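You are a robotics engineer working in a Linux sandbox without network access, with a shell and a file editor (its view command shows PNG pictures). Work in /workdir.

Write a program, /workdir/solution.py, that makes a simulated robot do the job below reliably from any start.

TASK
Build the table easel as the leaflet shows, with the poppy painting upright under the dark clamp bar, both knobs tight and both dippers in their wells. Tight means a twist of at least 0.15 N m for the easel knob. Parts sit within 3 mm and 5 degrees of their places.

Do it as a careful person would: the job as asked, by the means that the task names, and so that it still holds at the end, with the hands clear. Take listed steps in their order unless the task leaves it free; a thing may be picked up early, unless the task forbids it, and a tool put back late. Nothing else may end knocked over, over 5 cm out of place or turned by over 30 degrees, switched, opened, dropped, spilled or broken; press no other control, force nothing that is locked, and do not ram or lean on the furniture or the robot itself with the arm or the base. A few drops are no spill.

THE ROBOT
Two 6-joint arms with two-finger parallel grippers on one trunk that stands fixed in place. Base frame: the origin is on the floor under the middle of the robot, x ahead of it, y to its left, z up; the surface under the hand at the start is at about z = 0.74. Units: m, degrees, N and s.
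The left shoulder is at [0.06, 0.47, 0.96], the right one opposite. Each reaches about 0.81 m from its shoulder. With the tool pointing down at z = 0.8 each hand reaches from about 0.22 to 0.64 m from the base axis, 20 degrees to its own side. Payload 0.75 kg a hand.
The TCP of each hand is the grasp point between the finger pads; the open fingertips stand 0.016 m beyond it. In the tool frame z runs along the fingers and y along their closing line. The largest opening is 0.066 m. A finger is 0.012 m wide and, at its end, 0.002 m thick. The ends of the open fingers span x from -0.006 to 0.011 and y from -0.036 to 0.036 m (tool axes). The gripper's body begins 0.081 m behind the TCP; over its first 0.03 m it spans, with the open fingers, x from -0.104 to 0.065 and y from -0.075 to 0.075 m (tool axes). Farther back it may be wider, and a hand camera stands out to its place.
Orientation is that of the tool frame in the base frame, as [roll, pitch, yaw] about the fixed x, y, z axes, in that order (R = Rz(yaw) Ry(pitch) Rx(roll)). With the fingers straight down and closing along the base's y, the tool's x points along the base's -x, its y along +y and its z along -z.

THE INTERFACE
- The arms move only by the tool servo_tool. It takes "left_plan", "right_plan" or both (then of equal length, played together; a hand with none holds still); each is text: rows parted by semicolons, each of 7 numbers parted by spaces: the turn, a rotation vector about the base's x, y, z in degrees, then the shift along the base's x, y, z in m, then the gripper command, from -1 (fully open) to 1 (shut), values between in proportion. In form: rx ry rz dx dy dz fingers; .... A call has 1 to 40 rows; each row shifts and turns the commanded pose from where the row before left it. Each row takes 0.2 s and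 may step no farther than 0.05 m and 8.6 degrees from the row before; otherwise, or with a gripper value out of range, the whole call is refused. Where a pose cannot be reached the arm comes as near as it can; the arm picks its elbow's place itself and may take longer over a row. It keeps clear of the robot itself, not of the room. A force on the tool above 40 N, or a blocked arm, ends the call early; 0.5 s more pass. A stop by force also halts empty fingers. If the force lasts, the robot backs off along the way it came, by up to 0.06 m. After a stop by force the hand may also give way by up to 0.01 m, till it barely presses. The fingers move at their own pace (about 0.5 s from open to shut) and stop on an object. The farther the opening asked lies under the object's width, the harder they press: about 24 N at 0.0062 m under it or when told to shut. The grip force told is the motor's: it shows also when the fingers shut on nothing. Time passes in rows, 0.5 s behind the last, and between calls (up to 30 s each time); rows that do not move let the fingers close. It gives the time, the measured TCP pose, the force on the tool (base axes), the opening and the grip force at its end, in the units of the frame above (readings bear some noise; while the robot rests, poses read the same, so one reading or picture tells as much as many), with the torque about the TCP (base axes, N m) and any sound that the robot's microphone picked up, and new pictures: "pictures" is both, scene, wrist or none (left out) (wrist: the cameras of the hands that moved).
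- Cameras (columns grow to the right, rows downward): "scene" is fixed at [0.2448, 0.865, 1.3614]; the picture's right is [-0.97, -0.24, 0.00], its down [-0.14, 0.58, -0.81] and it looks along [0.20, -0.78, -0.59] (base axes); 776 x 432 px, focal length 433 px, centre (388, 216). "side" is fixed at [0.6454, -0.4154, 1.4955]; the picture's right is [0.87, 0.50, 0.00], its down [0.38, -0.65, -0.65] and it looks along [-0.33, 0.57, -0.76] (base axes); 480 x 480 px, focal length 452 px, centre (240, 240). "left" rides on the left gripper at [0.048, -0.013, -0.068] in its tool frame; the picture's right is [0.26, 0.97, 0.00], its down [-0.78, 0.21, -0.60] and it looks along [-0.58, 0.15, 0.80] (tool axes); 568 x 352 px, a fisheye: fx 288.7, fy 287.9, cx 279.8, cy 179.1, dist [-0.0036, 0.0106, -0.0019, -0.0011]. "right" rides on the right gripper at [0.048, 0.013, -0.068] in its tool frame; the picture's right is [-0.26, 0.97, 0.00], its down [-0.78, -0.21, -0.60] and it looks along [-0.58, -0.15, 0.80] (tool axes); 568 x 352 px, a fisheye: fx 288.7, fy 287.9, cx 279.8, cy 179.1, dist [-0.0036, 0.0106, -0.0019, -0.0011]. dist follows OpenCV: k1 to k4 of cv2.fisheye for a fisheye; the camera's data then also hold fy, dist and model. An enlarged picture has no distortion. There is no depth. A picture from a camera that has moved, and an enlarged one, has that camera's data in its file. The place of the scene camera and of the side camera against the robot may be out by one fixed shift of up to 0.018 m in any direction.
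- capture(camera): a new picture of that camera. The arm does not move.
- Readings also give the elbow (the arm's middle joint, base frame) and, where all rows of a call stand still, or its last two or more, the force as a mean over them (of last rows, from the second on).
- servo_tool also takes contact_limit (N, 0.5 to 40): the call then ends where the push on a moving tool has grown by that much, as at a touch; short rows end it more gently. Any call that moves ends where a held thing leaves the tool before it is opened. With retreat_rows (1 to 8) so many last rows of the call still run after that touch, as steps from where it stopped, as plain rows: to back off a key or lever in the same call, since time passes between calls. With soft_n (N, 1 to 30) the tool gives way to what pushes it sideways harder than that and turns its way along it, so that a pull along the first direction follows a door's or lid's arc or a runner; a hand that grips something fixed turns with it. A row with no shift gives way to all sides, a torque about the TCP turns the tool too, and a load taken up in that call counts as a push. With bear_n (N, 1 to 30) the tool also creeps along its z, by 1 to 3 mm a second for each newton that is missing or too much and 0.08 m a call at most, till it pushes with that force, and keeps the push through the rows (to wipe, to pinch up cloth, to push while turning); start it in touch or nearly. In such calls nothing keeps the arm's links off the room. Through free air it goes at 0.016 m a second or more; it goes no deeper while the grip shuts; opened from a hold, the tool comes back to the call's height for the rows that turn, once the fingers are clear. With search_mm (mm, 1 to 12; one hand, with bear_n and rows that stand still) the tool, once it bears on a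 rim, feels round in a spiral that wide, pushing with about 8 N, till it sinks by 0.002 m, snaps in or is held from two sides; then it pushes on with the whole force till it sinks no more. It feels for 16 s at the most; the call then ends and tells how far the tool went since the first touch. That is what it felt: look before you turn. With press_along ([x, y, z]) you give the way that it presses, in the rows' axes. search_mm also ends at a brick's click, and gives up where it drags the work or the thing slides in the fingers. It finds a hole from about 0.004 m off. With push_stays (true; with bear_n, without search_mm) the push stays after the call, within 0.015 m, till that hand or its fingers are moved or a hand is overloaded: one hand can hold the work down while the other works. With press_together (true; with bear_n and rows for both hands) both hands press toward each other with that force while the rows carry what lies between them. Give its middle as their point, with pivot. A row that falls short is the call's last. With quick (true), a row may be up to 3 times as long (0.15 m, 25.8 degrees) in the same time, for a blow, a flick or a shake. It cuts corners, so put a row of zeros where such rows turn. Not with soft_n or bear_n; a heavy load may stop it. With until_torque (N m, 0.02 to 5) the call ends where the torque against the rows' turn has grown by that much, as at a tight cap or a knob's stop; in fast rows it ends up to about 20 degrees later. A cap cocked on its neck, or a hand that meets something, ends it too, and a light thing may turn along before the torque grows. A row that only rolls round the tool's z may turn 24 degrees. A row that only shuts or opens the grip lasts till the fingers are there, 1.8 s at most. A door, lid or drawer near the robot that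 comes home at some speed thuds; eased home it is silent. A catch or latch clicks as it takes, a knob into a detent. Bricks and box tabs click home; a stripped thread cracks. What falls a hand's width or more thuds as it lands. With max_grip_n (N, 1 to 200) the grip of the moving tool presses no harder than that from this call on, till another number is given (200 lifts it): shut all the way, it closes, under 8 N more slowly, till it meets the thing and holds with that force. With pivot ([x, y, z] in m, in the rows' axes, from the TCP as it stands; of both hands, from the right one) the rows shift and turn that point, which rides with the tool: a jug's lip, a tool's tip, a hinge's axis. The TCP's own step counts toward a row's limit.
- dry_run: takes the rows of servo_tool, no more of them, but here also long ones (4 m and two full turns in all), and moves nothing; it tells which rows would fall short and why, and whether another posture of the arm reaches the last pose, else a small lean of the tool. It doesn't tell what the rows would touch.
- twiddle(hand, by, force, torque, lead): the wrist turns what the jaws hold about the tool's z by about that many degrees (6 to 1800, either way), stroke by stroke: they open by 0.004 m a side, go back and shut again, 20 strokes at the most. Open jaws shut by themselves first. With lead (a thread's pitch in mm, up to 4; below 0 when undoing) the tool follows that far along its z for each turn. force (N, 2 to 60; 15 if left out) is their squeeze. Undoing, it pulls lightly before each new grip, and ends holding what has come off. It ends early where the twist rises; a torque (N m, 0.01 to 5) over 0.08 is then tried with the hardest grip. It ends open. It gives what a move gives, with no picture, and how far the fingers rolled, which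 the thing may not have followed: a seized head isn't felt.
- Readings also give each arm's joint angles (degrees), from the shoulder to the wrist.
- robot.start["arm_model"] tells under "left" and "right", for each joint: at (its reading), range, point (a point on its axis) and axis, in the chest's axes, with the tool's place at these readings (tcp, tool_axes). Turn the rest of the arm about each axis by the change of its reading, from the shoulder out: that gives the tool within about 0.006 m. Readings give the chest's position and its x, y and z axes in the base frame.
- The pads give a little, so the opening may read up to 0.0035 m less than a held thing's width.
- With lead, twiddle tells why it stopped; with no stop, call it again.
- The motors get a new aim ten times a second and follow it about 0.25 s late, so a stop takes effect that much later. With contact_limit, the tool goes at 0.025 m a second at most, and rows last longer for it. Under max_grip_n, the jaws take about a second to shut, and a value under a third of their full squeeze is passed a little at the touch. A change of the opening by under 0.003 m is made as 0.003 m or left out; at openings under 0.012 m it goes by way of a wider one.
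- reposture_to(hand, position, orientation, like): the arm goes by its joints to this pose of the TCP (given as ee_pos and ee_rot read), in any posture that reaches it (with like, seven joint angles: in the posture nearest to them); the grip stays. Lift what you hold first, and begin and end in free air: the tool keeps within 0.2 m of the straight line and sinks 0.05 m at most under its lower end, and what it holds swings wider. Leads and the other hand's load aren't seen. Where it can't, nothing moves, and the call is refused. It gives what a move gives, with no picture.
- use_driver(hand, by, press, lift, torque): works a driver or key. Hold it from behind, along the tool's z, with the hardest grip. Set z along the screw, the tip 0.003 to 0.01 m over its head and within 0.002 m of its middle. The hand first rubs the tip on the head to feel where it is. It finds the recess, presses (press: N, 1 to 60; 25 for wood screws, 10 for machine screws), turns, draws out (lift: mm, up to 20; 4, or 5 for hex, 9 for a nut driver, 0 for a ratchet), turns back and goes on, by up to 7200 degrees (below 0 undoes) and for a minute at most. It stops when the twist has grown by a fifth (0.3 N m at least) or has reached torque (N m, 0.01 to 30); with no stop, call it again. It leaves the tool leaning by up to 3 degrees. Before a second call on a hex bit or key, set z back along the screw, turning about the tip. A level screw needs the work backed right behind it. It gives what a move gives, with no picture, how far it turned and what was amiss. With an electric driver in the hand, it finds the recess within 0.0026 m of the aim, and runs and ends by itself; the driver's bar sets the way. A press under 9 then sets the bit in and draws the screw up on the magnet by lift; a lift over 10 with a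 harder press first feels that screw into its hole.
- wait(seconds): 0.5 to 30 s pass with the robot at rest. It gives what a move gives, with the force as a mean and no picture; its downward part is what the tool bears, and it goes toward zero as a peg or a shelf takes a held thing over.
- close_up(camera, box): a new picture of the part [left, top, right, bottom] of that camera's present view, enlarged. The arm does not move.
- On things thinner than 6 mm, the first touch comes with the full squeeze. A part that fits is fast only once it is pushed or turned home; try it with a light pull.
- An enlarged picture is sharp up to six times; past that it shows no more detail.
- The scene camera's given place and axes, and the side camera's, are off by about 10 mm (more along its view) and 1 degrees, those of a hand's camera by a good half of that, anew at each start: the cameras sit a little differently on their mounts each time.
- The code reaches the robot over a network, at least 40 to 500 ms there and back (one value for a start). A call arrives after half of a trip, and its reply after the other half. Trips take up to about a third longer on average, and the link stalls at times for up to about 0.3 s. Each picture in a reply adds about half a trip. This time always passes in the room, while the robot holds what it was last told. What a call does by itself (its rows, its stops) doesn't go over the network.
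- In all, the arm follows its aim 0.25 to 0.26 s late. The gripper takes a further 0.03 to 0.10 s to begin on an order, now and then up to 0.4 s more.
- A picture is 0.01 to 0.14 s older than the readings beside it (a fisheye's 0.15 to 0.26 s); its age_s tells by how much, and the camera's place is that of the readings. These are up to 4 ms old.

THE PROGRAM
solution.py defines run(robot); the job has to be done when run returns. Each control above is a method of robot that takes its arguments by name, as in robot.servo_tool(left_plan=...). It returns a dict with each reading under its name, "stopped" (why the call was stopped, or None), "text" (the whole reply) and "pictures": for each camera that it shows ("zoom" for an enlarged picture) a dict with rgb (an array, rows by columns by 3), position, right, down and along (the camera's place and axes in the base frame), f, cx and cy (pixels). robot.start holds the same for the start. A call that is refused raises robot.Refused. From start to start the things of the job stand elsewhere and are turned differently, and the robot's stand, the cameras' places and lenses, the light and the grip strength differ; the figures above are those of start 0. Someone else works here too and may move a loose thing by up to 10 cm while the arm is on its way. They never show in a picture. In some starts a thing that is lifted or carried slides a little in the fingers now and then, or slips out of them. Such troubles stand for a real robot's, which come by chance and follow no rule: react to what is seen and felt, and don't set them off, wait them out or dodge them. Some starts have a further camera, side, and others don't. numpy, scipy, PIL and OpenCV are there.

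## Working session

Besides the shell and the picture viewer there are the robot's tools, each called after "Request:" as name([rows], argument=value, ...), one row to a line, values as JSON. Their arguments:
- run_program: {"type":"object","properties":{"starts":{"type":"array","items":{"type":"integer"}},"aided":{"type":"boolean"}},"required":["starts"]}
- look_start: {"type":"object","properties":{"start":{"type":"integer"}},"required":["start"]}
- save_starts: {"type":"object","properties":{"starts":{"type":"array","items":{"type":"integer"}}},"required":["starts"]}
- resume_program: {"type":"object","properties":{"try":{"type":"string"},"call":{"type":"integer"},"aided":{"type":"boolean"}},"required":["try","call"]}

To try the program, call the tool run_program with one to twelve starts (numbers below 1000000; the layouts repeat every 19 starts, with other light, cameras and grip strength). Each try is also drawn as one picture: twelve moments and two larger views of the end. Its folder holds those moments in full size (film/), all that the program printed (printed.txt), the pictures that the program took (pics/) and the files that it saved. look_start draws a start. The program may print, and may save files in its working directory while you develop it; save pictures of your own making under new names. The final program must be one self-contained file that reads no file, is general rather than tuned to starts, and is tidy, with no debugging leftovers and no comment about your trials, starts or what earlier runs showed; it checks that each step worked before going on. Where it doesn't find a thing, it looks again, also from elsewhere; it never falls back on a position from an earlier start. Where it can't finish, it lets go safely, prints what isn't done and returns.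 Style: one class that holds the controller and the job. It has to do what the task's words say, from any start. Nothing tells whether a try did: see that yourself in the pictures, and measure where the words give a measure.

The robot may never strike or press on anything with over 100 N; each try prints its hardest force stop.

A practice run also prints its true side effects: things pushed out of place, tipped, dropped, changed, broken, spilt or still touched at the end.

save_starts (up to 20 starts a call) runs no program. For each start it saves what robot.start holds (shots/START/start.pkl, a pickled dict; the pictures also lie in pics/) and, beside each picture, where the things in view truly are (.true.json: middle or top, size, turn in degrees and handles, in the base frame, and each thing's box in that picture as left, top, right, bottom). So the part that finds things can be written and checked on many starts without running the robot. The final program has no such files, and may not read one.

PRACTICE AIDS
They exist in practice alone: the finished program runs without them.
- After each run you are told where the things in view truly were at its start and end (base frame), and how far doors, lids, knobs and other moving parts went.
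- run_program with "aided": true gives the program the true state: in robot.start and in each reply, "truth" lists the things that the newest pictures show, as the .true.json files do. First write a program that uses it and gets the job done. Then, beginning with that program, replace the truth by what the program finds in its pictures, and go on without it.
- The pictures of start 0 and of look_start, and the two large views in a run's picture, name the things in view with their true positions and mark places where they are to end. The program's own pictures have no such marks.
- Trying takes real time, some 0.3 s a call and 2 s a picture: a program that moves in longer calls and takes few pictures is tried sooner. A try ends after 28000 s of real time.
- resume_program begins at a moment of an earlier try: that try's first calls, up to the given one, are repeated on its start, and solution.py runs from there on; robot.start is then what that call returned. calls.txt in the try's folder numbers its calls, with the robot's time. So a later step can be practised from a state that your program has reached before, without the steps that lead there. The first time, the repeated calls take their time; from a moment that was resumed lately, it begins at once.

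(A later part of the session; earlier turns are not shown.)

```bash
cd /workdir; cat src/50_belief.py src/55_looking.py src/60_motion.py
```

```text
    # ------------------------------------------------------------ belief

    def add(self, name, parent, T, doubt, kind=None):
        """Enters a frame, or enters it anew, with an error that is independent of all others."""
        if name in self.frames:
            slot, kind = self.frames[name].slot, kind or self.frames[name].kind
        else:
            slot = slice(len(self.covariance), len(self.covariance) + 6)
            self.covariance = np.pad(self.covariance, (0, 6))
        self.frames[name] = Record(parent=parent, T=T, slot=slot, kind=kind)
        self.covariance[slot] = self.covariance[:, slot] = 0
        self.covariance[slot, slot] = doubt

    def lineage(self, name):
        return [name] + self.lineage(self.frames[name].parent) if name else []

    def place(self, name):
        frame = self.frames[name]
        return self.place(frame.parent) @ frame.T if frame.parent else frame.T

    def relative(self, name, origin):
        return inverse(self.place(origin)) @ self.place(name)

    def joints(self, hand):
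        return self.arms[hand].read + self.arms[hand].offsets

    def sensitivity(self, name, origin):
        """How the errors of all frames move one frame, in its own axes, against another."""
        J = np.zeros((6, len(self.covariance)))
        ours, theirs = set(self.lineage(name)), set(self.lineage(origin))
        for link in ours ^ theirs:
            frame = self.frames[link]
            if link.endswith('flange'):
                hand = link.split()[0]
                moves = adjoint(self.place(frame.parent)) @ joint_twists(hand, self.joints(hand))
            else:
                moves = adjoint(self.place(link))
            J[:, frame.slot] = moves if link in ours else -moves
        return adjoint(inverse(self.place(name))) @ J

    def doubt(self, name, origin):
        J = self.sensitivity(name, origin)
        return J @ self.covariance @ J.T

    def loosen(self, name, doubt):
        slot = self.frames[name].slot
        self.covariance[slot, slot] += doubt

    def attach(self, name, parent, doubt):
        """From now on the frame moves with another parent."""
        frame, J = self.frames[name], self.sensitivity(name, parent)
        frame.T, frame.parent = self.relative(name, parent), parent
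        self.covariance[frame.slot] = J @ self.covariance
        self.covariance[:, frame.slot] = self.covariance @ J.T
        self.loosen(name, doubt)

    def relabel(self, name, twin):
        """Turns the frame of a thing into that of one of its twins."""
        frame, A = self.frames[name], adjoint(inverse(twin))
        frame.T = frame.T @ twin
        self.covariance[frame.slot] = A @ self.covariance[frame.slot]
        self.covariance[:, frame.slot] = self.covariance[:, frame.slot] @ A.T

    def remember(self):
        return (self.covariance.copy(), {name: frame.T for name, frame in self.frames.items()},
                {hand: arm.offsets for hand, arm in self.arms.items()})

    def restore(self, memory, correction=None):
        """Goes back to a remembered belief, with or without a correction of its errors."""
        self.covariance, poses, offsets = memory[0].copy(), *memory[1:]
        correction = np.zeros(len(self.covariance)) if correction is None else correction
        for name, frame in self.frames.items():
            frame.T = poses[name] @ twist(correction[frame.slot])
        for hand, arm in self.arms.items():
            flange = self.frames[hand + ' flange']
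            arm.offsets = offsets[hand] + correction[flange.slot]
            flange.T = links(hand, self.joints(hand))[3]

    def note(self, reply):
        """Takes over the readings of a reply. What was known of a hand's drift fades as it moves."""
        self.reply = reply
        for hand, arm in self.arms.items():
            before, arm.read = arm.read, read_joints(reply, hand)
            arm.opening = reply[hand + '_gripper_width'] * 1000
            self.frames[hand + ' flange'].T = links(hand, self.joints(hand))[3]
            self.frames[hand + ' finger+'].T = shift(y=arm.opening / 2)
            self.frames[hand + ' finger-'].T = shift(y=-arm.opening / 2)
            drift, kept = self.frames[hand + ' drift'], np.exp(-np.abs(arm.read - before).max() / 40)
            drift.T = twist(untwist(drift.T) * kept)
            self.covariance[drift.slot] *= kept
            self.covariance[:, drift.slot] *= kept
            self.loosen(hand + ' drift', DRIFT * (1 - kept ** 2))
        return reply

    def solids(self, name):
        return carried(self.place(name), MODELS[self.frames[name].kind].solids)

    def arm_solids(self, hand, q):
        upper, fore = (self.place(hand + ' shoulder') @ T for T in links(hand, q)[:2])
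        return np.concatenate([carried(upper, MODELS['upper arm'].solids), carried(fore, MODELS['forearm'].solids)], -3)

    def all_solids(self, but=()):
        things = [self.solids(name) for name, frame in self.frames.items() if frame.kind and name not in {*but, *self.lost}]
        return np.concatenate(things + [self.arm_solids(hand, self.joints(hand)) for hand in HANDS if hand not in but])

    # ------------------------------------------------------------ seeing

    def view(self, camera, picture):
        if camera not in self.tints:
            self.tints[camera] = table_tint(self.lenses[camera])
        return Record(camera=camera, picture=picture, tones=colours(picture) - self.tints[camera])

    def outline_in(self, view, name, nudge=np.zeros(6)):
        body, back = MODELS[self.frames[name].kind], inverse(self.place(name) @ twist(nudge))
        blockers = np.concatenate([body.solids, carried(back, self.all_solids(but=[name]))])
        return outline(body, view.picture, back @ self.place(view.camera + ' camera'), blockers)

    def align(self, view, name, need=FITS):
        """Corrects the belief so that the thing's edges lie on those of the view, if enough of them can.
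        Gives the share of its edge points that fit, or None if too few are in view."""
        memory, J = self.remember(), self.sensitivity(name, view.camera + ' camera')
        root = np.linalg.cholesky(J @ self.covariance @ J.T + VIEW_NOISE)
        whiten = np.linalg.inv(root).T
        gain, guess, reach, share = self.covariance @ J.T @ whiten, np.zeros(6), None, None
        for stage in range(5):
            line = self.outline_in(view, name, VIEW_NOISE @ whiten @ guess)
            if len(line.uv) < 12:
                share = share and 0.
                break
            slopes, tries = line.slopes @ root, guess[None]
            if reach is None:
                reach = max(2.5 * np.percentile(np.linalg.norm(slopes, axis=1) / line.scale, 80), 2.5)
                tries = np.r_[tries, self.random.normal(size=(int(min(4 * reach, 60)), 6))]
                need += .15 * ramp(reach, 6, 20)
            found = edges_across(view.tones, line, int(np.clip(reach * np.median(line.scale), 4, 120)))
            widths = np.geomspace(reach / (3 if stage else 5), max(reach / 10, .25), 9)
            guess, rest, fits = pull_onto_edges(slopes, line.scale, *found, guess, tries, widths)
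            self.restore(memory, gain @ guess)
            share = fits.mean()
            if reach < 2:
                break
            reach = np.clip(reach / 3.5, 1.2, 25 / 2 ** stage)
        if share and share >= need and guess @ guess < 36:
            self.covariance -= gain @ (np.eye(6) - rest) @ gain.T
            return share
        self.restore(memory)
        return share and min(share, need - .01)


    def follow_up(self, view, name, doubt, carrier=None):
        """Aligns a thing. Unless it fits well, it is also sought as if it, or its carrier, had moved by about the doubt."""
        before = self.remember()
        near, after = self.align(view, name) or 0, self.remember()
        if near < .85:
            self.restore(before)
            self.loosen(carrier or name, doubt)
            if (self.align(view, name) or 0) >= max(near + .1, .7):
                return True
            self.restore(after)
        return near >= FITS

    def edge_points(self, name, near=None, radius=np.inf):
        """Points just off the thing's edges, in the world."""
        samples = MODELS[self.frames[name].kind].samples
        points = apply(self.place(name), samples[:, :3] + .5 * (samples[:, 6:9] + samples[:, 9:12]))
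        return points if near is None else points[np.linalg.norm(points - near, axis=1) < radius]

    def shown(self, camera, points, eye=None, solids=None):
        eye = self.place(camera + ' camera') if eye is None else eye
        solids = self.all_solids() if solids is None else solids
        return in_frame(self.lenses[camera], apply(inverse(eye), points)) & ~hidden(points, eye[:3, 3], solids)

    def snap(self, camera, points=None, border=15):
        """A picture, enlarged round the points if they fill only a part of it. None if they are not in view."""
        lens, box = self.lenses[camera], None
        if points is not None:
            seen = apply(inverse(self.place(camera + ' camera')), points[self.shown(camera, points)])
            if len(seen) < 8:
                return None
            uv, size = pixels(lens, seen), np.array(lens['rgb'].shape[1::-1])
            half = np.maximum(np.ptp(uv, axis=0) / 2 + border * lens['f'] / np.linalg.norm(seen, axis=1).mean(), 30)
            middle = (uv.min(0) + uv.max(0)) / 2
            if (half / size).max() < .3:
                box = [int(side) for side in (*np.maximum(middle - half, 0), *np.minimum(middle + half, size))]
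        self.note(self.robot.wait(seconds=.5))
        reply = self.robot.close_up(camera=camera, box=box) if box else self.robot.capture(camera=camera)
        return self.view(camera, reply['pictures']['zoom' if box else camera])

    def observe(self, camera, names, points=None):
        """Takes a picture and aligns the things in it. Gives the share of each one's edges that fit."""
        view = self.snap(camera, np.concatenate([self.edge_points(n) for n in names]) if points is None else points)
        return {name: view and self.align(view, name) for name in names}

    def find_lookout(self, hand, groups, across=None, avoid=None, distance=(200, 330), pitch=(100, 175), eagerness=1.):
        """A posture from which the hand's camera sees each group of points, at right angles to across if given."""
        points, count = np.concatenate(groups), 3000
        aims = turn(Z, self.random.uniform(0, 360, count)) @ turn(Y, self.random.uniform(*pitch, count))
        eyes = (shift(*(points.min(0) + points.max(0)) / 2) @ aims @ shift(z=-self.random.uniform(*distance, count))
                @ turn(Z, self.random.uniform(0, 360, count)) @ turn(X, self.random.uniform(-18, 5, count)))
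        q, margin = self.postures(hand, eyes @ self.relative(hand, hand + ' camera'))
        cost = eagerness * np.abs(q - self.joints(hand)) @ [2, 2, 2, 1, 1, .5] / 600 + self.random.uniform(0, .1, count)
        if across is not None:
            cost += (eyes[:, :3, 2] @ across) ** 2
        best = [i for i in np.argsort(cost) if margin[i] > 10][:120]
        best = np.array(best, int)[self.room(hand, q[best], avoid=avoid) > 22][:40]
        others, own = self.all_solids(but=self.own_frames(hand)), self.hand_solids(hand)
        for i in best:
            solids = np.concatenate([others, carried(eyes[i] @ self.relative(hand, hand + ' camera'), own)])
            cost[i] -= sum(np.sqrt(self.shown(hand, group[::1 + len(group) // 40], eyes[i], solids).mean())
                           for group in groups) * 3 / len(groups)
        return q[best[np.argsort(cost[best])]]

    def go_look(self, hand, groups, **wishes):
        return any(self.travel(hand, q) for q in self.find_lookout(hand, groups, **wishes)[:3])

    # ------------------------------------------------------------ planning moves

    def postures(self, hand, tools):
        """The joint angles for tool poses in the world, and the margin (about millimetres) left to the arm's limits."""
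        flanges = inverse(self.place(hand + ' shoulder')) @ tools @ self.relative(hand + ' flange', hand)
        q, slack = solve_arm(hand, flanges)
        return q, np.minimum(slack - 8, 3 * joint_room(q - self.arms[hand].offsets))

    def tool_at(self, hand, q):
        return self.place(hand + ' shoulder') @ links(hand, q)[3] @ self.relative(hand, hand + ' flange')

    def own_frames(self, hand):
        return [name for name in self.frames if hand in self.lineage(name)]

    def hand_solids(self, hand, opening=None):
        """The gripper in the tool's frame: with the given opening and empty, or as it is and with its load."""
        arm = self.arms[hand]
        half = (arm.opening if opening is None else opening) / 2
        parts = [(np.eye(4), hand + ' palm'), (shift(y=half), 'finger+'), (shift(y=-half), 'finger-')]
        if arm.load and opening is None:
            parts.append((self.frames[arm.load].T, self.frames[arm.load].kind))
        return np.concatenate([carried(T, MODELS[kind].solids) for T, kind in parts])

    def obstacles(self, but):
        return np.concatenate([self.all_solids(but), self.keep_out])

    def room(self, hand, q, avoid=None):
        """The clearance of the arm and its load in each posture."""
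        moving = np.concatenate([carried(self.tool_at(hand, q), self.hand_solids(hand)), self.arm_solids(hand, q)[:, 1:]], 1)
        fixed = self.obstacles(self.own_frames(hand))
        return clearance(moving, fixed if avoid is None else np.concatenate([fixed, avoid]))

    def swept(self, hand, tools):
        """The room that the arm and its load take in these tool poses."""
        parts = carried(tools, self.hand_solids(hand)), self.arm_solids(hand, self.postures(hand, tools)[0])
        return np.concatenate(parts, 1).reshape(-1, 8, 3)

    def between(self, hand, start, goal, spacing):
        """Postures from one to the other, so close that no point of the hand moves much more than the spacing."""
        corners = apply(self.tool_at(hand, np.linspace(start, goal, 8)), 130 * np.r_[np.eye(3), -np.eye(3)])
        length = np.linalg.norm(np.diff(corners, axis=0), axis=2).sum(0).max()
        return np.linspace(start, goal, int(max(length / spacing, np.abs(goal - start).max() * 2 / spacing)) + 2)

    def route(self, hand, goal, margin, direct):
        """Waypoints to the goal that keep clear of everything and hold a load as level as at the ends."""
        ends = np.array([self.joints(hand), goal])
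        end_room, end_places = self.room(hand, ends), self.tool_at(hand, ends)[:, :3, 3]
        load = self.arms[hand].load
        up = self.frames[load].T[:3, 2] if load else np.zeros(3)
        lowest = np.cos(np.arccos(np.clip(self.tool_at(hand, ends)[:, 2, :3] @ up, -1, 1)).max() + 25 * DEG)

        def allowed(q):
            tools = self.tool_at(hand, q)
            away = np.linalg.norm(tools[:, None, :3, 3] - end_places, axis=2)
            need = np.minimum(margin, (end_room - 2 + .12 * away).min(1))
            return (self.room(hand, q) >= need) & (tools[:, 2, :3] @ up >= lowest)

        def passable(start, end):
            q = self.between(hand, start, end, 14)
            return allowed(q[::4]).all() and allowed(q).all()

        if end_room[1] < -1:
            return None
        if direct and passable(*ends):
            return list(ends)
        share = np.clip(self.random.uniform(-.3, 1.3, (400, 1)), 0, 1)
        stray = self.random.normal([0, -.6, -.2, 0, 0, 0], 1, (400, 6)) * self.random.uniform(.3, 1.5, (400, 1))
        vias = ends[0] + share * (ends[1] - ends[0]) + stray * [14, 18, 14, 25, 18, 25]
        vias = vias[(joint_room(vias - self.arms[hand].offsets) > 0) & (vias[:, 2] > 36)]
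        vias = vias[allowed(vias)]
        detour = np.linalg.norm((vias[:, None] - ends) * [2, 2, 2, 1, 1, .7], axis=2).sum(1)
        trees = [[ends[0]]], [[ends[1]]]
        for via in vias[np.argsort(detour)][:90]:
            reached = [next((path + [via] for path in tree[:1] + sorted(tree[1:], key=lambda p: np.abs(p[-1] - via).sum())[:2]
                             if passable(path[-1], via)), None) for tree in trees]
            if all(reached):
                return reached[0] + reached[1][-2::-1]
            for tree, path in zip(trees, reached):
                tree += [path] if path else []
        return None

    # ------------------------------------------------------------ moving

    def send(self, hand, aims, touching=False, **options):
        """Plays joint aims as rows. In free air, whatever lag friction does not explain is taken as the aim's own
        error and so made good by the next move. Tells whether all rows ran."""
        arm, complete = self.arms[hand], True
        for start in range(0, len(aims), 40):
            tools = links(hand, np.array([arm.aim, *aims[start:start + 40]]))[3]
            rows = [np.r_[step_between(a, b) / [1, 1, 1, 1000, 1000, 1000], 1 - 2 * arm.asked / FULL_OPENING]
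                    for a, b in zip(tools, tools[1:])]
            plan = '; '.join(' '.join(f'{value:.6f}' for value in row) for row in rows)
            reply = self.note(self.robot.servo_tool(**{hand + '_plan': plan}, **options))
            arm.aim = aims[start:start + 40][-1]
            complete = not reply['stopped'] and 'as far as the arm can' not in reply['text']
            if not complete:
                arm.aim = arm.read + np.mean(dead_band(hand, arm.read), 0)
            self.check_hold(hand)
            if not complete:
                break
        if not touching:
            arm.aim = arm.read + np.clip(arm.aim - arm.read, *dead_band(hand, arm.read))
        return complete

    def follow(self, hand, path, touching=False, **options):
        """Goes through the postures, one a row, with the aim of each joint ahead by its friction."""
        arm, aims = self.arms[hand], []
        path = np.asarray(path) - arm.offsets
        lead = np.clip(arm.aim - arm.read, *dead_band(hand, arm.read))
        ahead = path[np.minimum(np.arange(len(path) - 1) + 3, len(path) - 1)]
        for here, there, change in zip(path, path[1:], ahead - path[:-1]):
            low, high = dead_band(hand, here)
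            before, lead = lead, np.where(change > .05, high, np.where(change < -.05, low, lead))
            if not aims and np.abs(lead - before).max() > .4:
                aims.append(here + lead)
            aims.append(there + lead)
        while True:
            chain = np.array([arm.aim, *aims])
            tools = links(hand, chain)[3]
            steps = np.array([step_between(a, b) for a, b in zip(tools, tools[1:])])
            long = np.flatnonzero((np.linalg.norm(steps[:, :3], axis=1) > 8.4) | (np.linalg.norm(steps[:, 3:], axis=1) > 48))
            if not len(long):
                return self.send(hand, aims, touching, **options)
            aims = list(np.insert(aims, long, (chain[long] + chain[long + 1]) / 2, 0))

    def travel(self, hand, goal):
        """Goes to a posture by a clear route, easing in and out of each leg. If stopped, it goes back and round."""
        for direct in (True, False):
            waypoints = self.route(hand, goal, 20 if direct else 40, direct) or self.route(hand, goal, 10, direct)
            if waypoints is None:
                return False
            path = [waypoints[0]]
            for start, end in zip(waypoints, waypoints[1:]):
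                fine, k = self.between(hand, start, end, 2), 0
                while k < len(fine) - 1:
                    k = min(k + int(min(14 if self.arms[hand].load else 18, 3 + min(k, len(fine) - k) / 2)), len(fine) - 1)
                    path.append(fine[k])
            if self.follow(hand, path + [goal]):
                return True
            reached = np.argmin(np.abs(np.array(path) - self.joints(hand)).max(1))
            self.follow(hand, [self.joints(hand), *path[:max(reached, 1)][:-6:-1]])
        return False

    def move_to(self, hand, tool):
        require(self.travel(hand, self.postures(hand, tool)[0]), f'the {hand} arm found no clear way')

    def glide(self, hand, goal, pace=8., touching=False, **options):
        """Moves the tool along a straight line, by so many millimetres a row."""
        start = self.place(hand)
        step = step_between(start, goal)
        rows = int(max(np.linalg.norm(step[3:]), 3 * np.linalg.norm(step[:3])) / pace) + 1
        path, margin = self.postures(hand, np.array([blend(start, goal, share) for share in np.linspace(0, 1, rows + 1)]))
        if margin[1:].min() < min(margin[0], -5) - 1 or np.abs(np.diff(path, axis=0)).max() > 45:
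            return False
        return self.follow(hand, path, touching, **options)

    def settle(self, hand, name, goal, tolerance, tries=9):
        """Brings the tool, or a thing that it holds, to within a tolerance for each turn and shift of the goal."""
        for _ in range(tries):
            if np.all(np.abs(untwist(inverse(goal) @ self.place(name))) <= tolerance):
                return True
            self.glide(hand, goal @ self.relative(hand, name), 5)
        return np.all(np.abs(untwist(inverse(goal) @ self.place(name))) <= 2 * np.asarray(tolerance))

    def set_fingers(self, hand, opening, force=200):
        arm = self.arms[hand]
        arm.asked = min(opening, FULL_OPENING)
        self.send(hand, [arm.aim] * 2, touching=True, max_grip_n=force)

    def park(self, hand):
        return np.abs(self.joints(hand) - PARKED).max() < 5 or self.travel(hand, PARKED)
```

```bash
cd /workdir; cat src/65_planning.py src/70_handling.py
```

```text
    # ------------------------------------------------------------ planning grips

    def named(self, kind, parents):
        return [name for name, frame in self.frames.items() if frame.kind == kind and frame.parent in parents]

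    def scenery(self, but=()):
        """Everything but the arms, their loads and the named things."""
        return self.obstacles([*but, *(name for hand in HANDS for name in self.own_frames(hand))])

    def reach_for(self, hand, tools):
        """How easily the arm makes each run of tool poses (first axis): at most 1, and 0 if it can't."""
        q, margin = self.postures(hand, tools)
        return np.sqrt(np.clip(np.minimum(margin.min(0), 70 - np.abs(np.diff(q, axis=0)).max((0, -1))) / 40, 0, 1))

    def room_for(self, hand, tools, openings, fixed, wanted=True):
        """How freely the open gripper passes through each run of tool poses: at most 1, and 0 if it can't."""
        room, openings = np.zeros(tools.shape[1:-2]), np.minimum(openings, FULL_OPENING)
        for opening in np.unique(openings):
            chosen = np.broadcast_to(wanted & (openings == opening), room.shape).copy()
            room[chosen] = 1
            for run in tools:
                if chosen.any():
                    gaps = clearance(carried(run[chosen], self.hand_solids(hand, opening)), fixed, 7.)
                    room[chosen] = np.clip((gaps - 1.5) / 5.5, 0, room[chosen])
                    chosen &= room > 0
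        return room

    @staticmethod
    def runs(tools, *lifts):
        """The poses that the tool passes as it comes to each of these, and as it moves on by each lift."""
        return np.array([tools @ shift(z=-BACK_OFF), tools @ shift(z=-BACK_OFF / 2), tools, *(shift(*lift) @ tools for lift in lifts)])

    def seat_runs(self, kind, seat, grips):
        part = PARTS[kind]
        return self.runs(seat @ part.twins[:, None] @ grips, *np.outer([.25, .6, 1], (part.entry + HOVER) * seat[:3, 2]))

    @staticmethod
    def merit(reach, room):
        return np.where((reach > 0) & (room > 0), reach + room / 2, -np.inf)

    def rate(self, hand, tools, openings, fixed):
        """The merit of each run of tool poses: at most 1.5, and minus infinity if it can't be made."""
        reach = self.reach_for(hand, tools)
        room = self.room_for(hand, tools, openings, fixed, reach > 0)
        if room.any():
            forearms = self.arm_solids(hand, self.postures(hand, tools[::2, room > 0])[0])[:, :, 1].swapaxes(0, 1)
            room[room > 0] *= ramp(clearance(forearms, fixed), 10, 30)
        return self.merit(reach, room)

    def rate_taking(self, hand, name, gone=()):
        """The merit of each skew, twin and grip for taking a thing from where it lies."""
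        part, fixed = PARTS[self.frames[name].kind], self.scenery(gone)
        tools = self.place(name) @ part.twins[:, None] @ part.poses
        return np.array([self.rate(hand, self.runs(tools @ skewed(skew), LIFT * Z), part.widths + GAP + abs(skew) / 3, fixed)
                         - abs(skew) / 40
                         for skew in part.skews])

    def strokes(self, hand, name, seat, grips):
        """How far the hand can turn a knob on its stud clockwise, starting from each twin with each grip."""
        part = PARTS['knob']
        tools = seat @ part.twins[:, None] @ grips
        q = self.postures(hand, tools)[0]
        usable = self.rate(hand, np.array([tools, shift(*THREAD_RISE * seat[:3, 2]) @ tools]), part.widths[0] + GAP, self.scenery([name])) > .9
        linked = usable & np.roll(usable, 1, 0) & (np.abs(q - np.roll(q, 1, 0)).max(-1) < 45)
        return AROUND[1] * np.cumprod([np.roll(linked, k, 0) for k in range(14)], 0).sum(0)

    def plan_strokes(self, name, seat):
        """The hand, the grip and the angles with which a knob is best screwed down."""
        part, plans = PARTS['knob'], []
        for hand in HANDS:
            strokes = self.strokes(hand, name, seat, part.poses)
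            middles = (AROUND[:, None] - strokes // 2) // AROUND[1] % len(AROUND)
            entries = self.rate(hand, self.runs(seat @ part.twins[:, None] @ part.poses), part.widths + GAP, self.scenery([name]))
            merit = np.take_along_axis(entries, middles, 0) / 3 - 2 * part.costs - 150 / np.maximum(strokes, 1)
            twin, grip = np.unravel_index(np.argmax(merit), merit.shape)
            plans.append(Record(hand=hand, grip=part.twins[twin] @ part.poses[grip], stroke=strokes[twin, grip], merit=merit[twin, grip],
                                middle=-((AROUND[twin] - AROUND[middles[twin, grip]]) % 360)))
        best = max(plans, key=lambda plan: plan.merit)
        return best if best.merit > -9 else None

    def rate_seating(self, hand, name, seat, grips, widths):
        """The merit of each twin and grip for bringing a thing down into a seat, given in the world."""
        kind = self.frames[name].kind
        merit = self.rate(hand, self.seat_runs(kind, seat, grips), widths + GAP, self.scenery([name]))
        if kind == 'knob':
            strokes = self.strokes(hand, name, seat, grips)
            return np.where(strokes >= 30, merit - 15 / np.maximum(strokes, 1), -np.inf)
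        return merit

    def rate_grips(self, hand, name, seat):
        part = PARTS[self.frames[name].kind]
        return self.rate_seating(hand, name, seat, part.poses, part.widths).max(0) - part.costs

    def rate_sites(self, sites):
        """The merit of building the rest with the base at each of these poses."""
        built = np.concatenate([MODELS['base'].solids, bulk(-400, 400, -400, 400, -20, 0).solids])
        total, gone = np.zeros(len(sites)), []
        for kind, seats in SEATS.items():
            part, names, merits = PARTS[kind], self.named(kind, ['table']), []
            takes = [{hand: self.rate_taking(hand, name, gone).max((0, 1)) for hand in HANDS} for name in names]
            bodies = carried(seats, MODELS[kind].solids)
            for k, seat in enumerate(seats):
                tools, puts = self.seat_runs(kind, seat, part.poses), {}
                for hand in HANDS:
                    room = self.room_for(hand, tools, part.widths + GAP, np.concatenate([built, *np.delete(bodies, k, 0)]))
                    reach = np.zeros((len(sites),) + room.shape)
                    reach[:, room > 0] = [self.reach_for(hand, site @ tools[[0, 2, -1]][:, room > 0]) for site in sites]
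                    puts[hand] = np.sort(self.merit(reach, room), 1)[:, -6 if kind == 'knob' else -1] - part.costs
                merits.append([np.max([np.maximum(np.minimum(puts[hand], take[hand] + .3), puts[hand] - HANDOVER_COST * (
                    1 if len(part.twins) < 6 and take[OTHER[hand]].max() > -np.inf else 2.5)).max(1) for hand in HANDS], 0) for take in takes])
            merits = np.maximum(merits, -10)
            total += np.maximum(np.trace(merits), np.trace(merits[::-1]))
            built, gone = np.concatenate([built, *bodies]), gone + names
        return total

    def plan_handover(self, giver, name, grip, width, wanted):
        """Where the giver should hold out a thing and how the other hand should take it, best first.
        Wanted is the merit of each grip for what the taker has to do next."""
        taker, part, body = OTHER[giver], PARTS[self.frames[name].kind], MODELS[self.frames[name].kind].solids
        tools = self.runs(part.twins[:, None] @ part.poses)
        giving = np.concatenate([body, *carried(self.runs(grip), self.hand_solids(giver, min(width + GAP, FULL_OPENING)))])
        room = self.room_for(taker, tools, part.widths + GAP, giving, wanted > -np.inf)
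        twins, grips = np.nonzero(room > .6)
        count, fixed = 1500, self.scenery([name])
        tilts = self.random.uniform(0, 45, count) * self.random.integers(0, 2, count)
        places = (shift(*self.random.uniform([230, -260, 850], [540, 260, 1150], (count, 3)).T) @ turn(Z, self.random.uniform(0, 360, count))
                  @ turn(X, tilts) @ turn(Z, self.random.uniform(0, 360, count)) @ shift(*-body.mean((0, 1))))
        usable = np.flatnonzero(self.reach_for(giver, self.runs(places @ grip)) > .6)
        usable = usable[clearance(np.concatenate([carried(places[usable], giving), self.arm_solids(
            giver, self.postures(giver, places[usable] @ grip)[0])[:, 1:]], 1), fixed) > 25]
        if not len(usable) or not len(grips):
            return
        reach = self.reach_for(taker, places[usable, None] @ tools[::2, None, twins, grips])
        merit = np.where(reach > .6, reach / 2 + wanted[grips] - tilts[usable, None] / 90, -np.inf)
        for _ in range(40):
            m, g = np.unravel_index(np.argmax(merit), merit.shape)
            if merit[m, g] == -np.inf:
                return
            place, run = places[usable[m]], places[usable[m]] @ tools[:, twins[g], grips[g]]
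            arms = self.arm_solids(taker, self.postures(taker, run)[0])[:, 1:], self.arm_solids(giver, self.postures(giver, place @ grip)[0])
            hands = carried(run, self.hand_solids(taker, FULL_OPENING)), carried(place, giving)
            if min(clearance(hands[0], np.r_[fixed, arms[1]]).min(), clearance(arms[0], np.r_[fixed, arms[1], hands[1]]).min()) > 20:
                yield Record(place=place, twin=twins[g], grip=grips[g], merit=merit[m, g])
                merit[:, g] = -np.inf
            merit[m] = -np.inf

    def plan_passing(self, giver, name, grip, width, puts):
        """The next handover on the way to a grip that can seat the thing: to the other hand, or there and back."""
        taker, part = OTHER[giver], PARTS[self.frames[name].kind]
        plan = next(self.plan_handover(giver, name, grip, width, puts[taker]), None)
        if plan is None and puts[giver].max() > -np.inf:
            outward = np.linalg.norm(apply(part.poses, -100 * Z)[:, 0] - apply(grip, -100 * Z), axis=1) / 150 - part.costs
            for there in islice(self.plan_handover(giver, name, grip, width, outward), 6):
                back = next(self.plan_handover(taker, name, part.poses[there.grip], part.widths[there.grip], puts[giver]), None)
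                if back:
                    there.merit = back.merit - HANDOVER_COST
                    return there
        return plan

    def plan_fetch(self, names, seat):
        """Which of the things to take for a seat, with which hand and how."""
        part, options = PARTS[self.frames[names[0]].kind], []
        puts = {hand: self.rate_grips(hand, names[0], seat) for hand in HANDS}
        for name, hand in product(names, HANDS):
            takes = self.rate_taking(hand, name) + self.random.uniform(0, .1, len(part.costs))
            for g in np.flatnonzero(takes.max((0, 1)) > -np.inf):
                skew, twin = np.unravel_index(np.argmax(takes[..., g]), takes.shape[:2])
                options.append(Record(name=name, hand=hand, skew=part.skews[skew], twin=twin, grip=g, ease=takes[skew, twin, g],
                                      merit=takes[skew, twin, g] + puts[hand][g]))
        best = max(options, key=lambda option: option.merit, default=None)
        if best is None or best.merit > 3 - 2 * HANDOVER_COST:
            return best
        tried = []
        while options and len(tried) < 8:
            tips = [apply(part.poses[option.grip], -100 * Z) for option in tried]
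            option = max(options, key=lambda o: o.ease - part.costs[o.grip] / 2 + min(
                [200] + [np.linalg.norm(apply(part.poses[o.grip], -100 * Z) - tip) for tip in tips]) / 200)
            options.remove(option)
            tried.append(option)
            passing = self.plan_passing(option.hand, option.name, part.poses[option.grip], part.widths[option.grip], puts)
            if passing:
                option.merit = max(option.merit, option.ease - part.costs[option.grip] / 2 + passing.merit - .5 - HANDOVER_COST)
        best = max(tried + [best], key=lambda option: option.merit)
        return best if best.merit > -np.inf else None

    # ------------------------------------------------------------ handling

    def play_in_hand(self, name, turning, shifting):
        """A doubt about the fingertips of the hand that holds a thing, as a doubt of the thing."""
        A = adjoint(inverse(self.frames[name].T))
        return A @ spread(turning, shifting, (3, 0, 8)) @ A.T

    def check_hold(self, hand):
        arm = self.arms[hand]
        if arm.load and arm.opening < max(arm.width - 8, 1):
            name, arm.load = arm.load, None
            self.attach(name, 'table', np.zeros((6, 6)))
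            self.lost.add(name)
            require(False, f'the {name} slipped out of the fingers')

    def check_load(self, hand, slack=1.):
        """Looks how the load sits in the fingers now."""
        name = self.arms[hand].load
        self.loosen(name, self.play_in_hand(name, np.multiply([.7, 4, .7], slack), np.multiply([4, .2, 4], slack)))
        view = self.snap(hand)
        self.check_hold(hand)
        return self.follow_up(view, name, self.play_in_hand(name, [4, 20, 4], [10, 1, 10]))

    def close_on(self, hand, name, grip, width, skew):
        """Shuts the fingers. They centre the thing and square it, unless they are much skewed against it;
        along the pads it stays where it was."""
        arm = self.arms[hand]
        off = untwist(self.relative(name, hand) @ grip) * [0, 1, 0, 1, 0, 1]
        self.set_fingers(hand, 0)
        if not max(width - 5, 1) < arm.opening < width + 5 + abs(skew) / 3:
            self.set_fingers(hand, width + GAP + abs(skew) / 3)
            self.back_off(hand)
            self.lost.update([name] if self.frames[name].parent == 'table' else [])
            require(False, f'the fingers missed the {name}')
        arm.load, arm.width = name, width
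        self.add(name, hand, twist(off) @ inverse(grip @ skewed(skew / 2)), np.zeros((6, 6)))
        self.loosen(name, self.play_in_hand(name, [1.5 + abs(skew) / 2, 2, 1.5 + abs(skew) / 8], [1.5, .5, 1.5]))

    def release(self, hand):
        arm = self.arms[hand]
        arm.load = None
        self.set_fingers(hand, arm.width + GAP)

    def back_off(self, hand):
        self.glide(hand, self.place(hand) @ shift(z=-BACK_OFF), 6)

    def approach(self, hand, name, tool, opening):
        """Brings the open fingers round a thing and makes sure on the way that it still is where it was seen."""
        planned, carrier = self.place(name), 'base' if name in self.easel() else name
        self.set_fingers(hand, opening)
        self.move_to(hand, planned @ tool @ shift(z=-BACK_OFF))
        for back, tolerance in ((20, [1, 1, 1, 2, 1.5, 4]), (0, [.8, .8, .8, 1.5, 1, 1.5])):
            self.loosen(name, spread([.2, .2, .5], [1, 1, .3]))
            if not self.follow_up(self.snap(hand), name, spread([3, 3, 5], [8, 8, 3]) if carrier == name else SHOVED, carrier):
                self.lost.update([name] if self.frames[name].parent == 'table' else [])
                self.glide(hand, planned @ tool @ shift(z=-BACK_OFF))
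                require(False, f'the {name} is not where it was seen')
            require(back == 0 or np.linalg.norm(((self.place(name) - planned) @ tool)[:3, 3]) < 10, f'the {name} has moved')
            self.settle(hand, hand, self.place(name) @ tool @ shift(z=-back), tolerance, 5)

    def grasp(self, hand, name, twin, grip, skew=0):
        part = PARTS[self.frames[name].kind]
        self.relabel(name, part.twins[twin])
        self.approach(hand, name, part.poses[grip] @ skewed(skew), part.widths[grip] + GAP + abs(skew) / 3)
        self.close_on(hand, name, part.poses[grip], part.widths[grip], skew)

    def pick_up(self, plan):
        self.park(OTHER[plan.hand])
        self.grasp(plan.hand, plan.name, plan.twin, plan.grip, plan.skew)
        self.glide(plan.hand, shift(z=LIFT) @ self.place(plan.hand), 4)
        self.check_load(plan.hand)

    def hand_over(self, giver, seat):
        taker, name, width = OTHER[giver], self.arms[giver].load, self.arms[giver].width
        puts = {hand: self.rate_grips(hand, name, seat) for hand in HANDS}
        plan = self.plan_passing(giver, name, self.relative(giver, name), width, puts)
        require(plan, f'no grip can bring the {name} to its place')
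        self.park(taker)
        self.move_to(giver, plan.place @ self.relative(giver, name))
        self.check_load(giver)
        self.grasp(taker, name, plan.twin, plan.grip)
        self.release(giver)
        self.back_off(giver)
        self.park(giver)
        self.check_load(taker)

    def set_down(self, hand, place):
        """Stands the load on the table."""
        name = self.arms[hand].load
        self.move_to(hand, shift(z=LIFT) @ place @ self.relative(hand, name))
        self.check_load(hand)
        self.settle(hand, name, shift(z=12) @ place, [1, 1, 1, 2, 2, 3])
        self.glide(hand, shift(z=-4) @ place @ self.relative(hand, name), 3, touching=True)
        self.add(name, 'table', inverse(self.place('table')) @ place, spread([.1, .1, 2], [3, 3, .2]))
        self.release(hand)
        self.back_off(hand)
        if not self.follow_up(self.snap(hand), name, SHOVED):
            self.lost.add(name)
```

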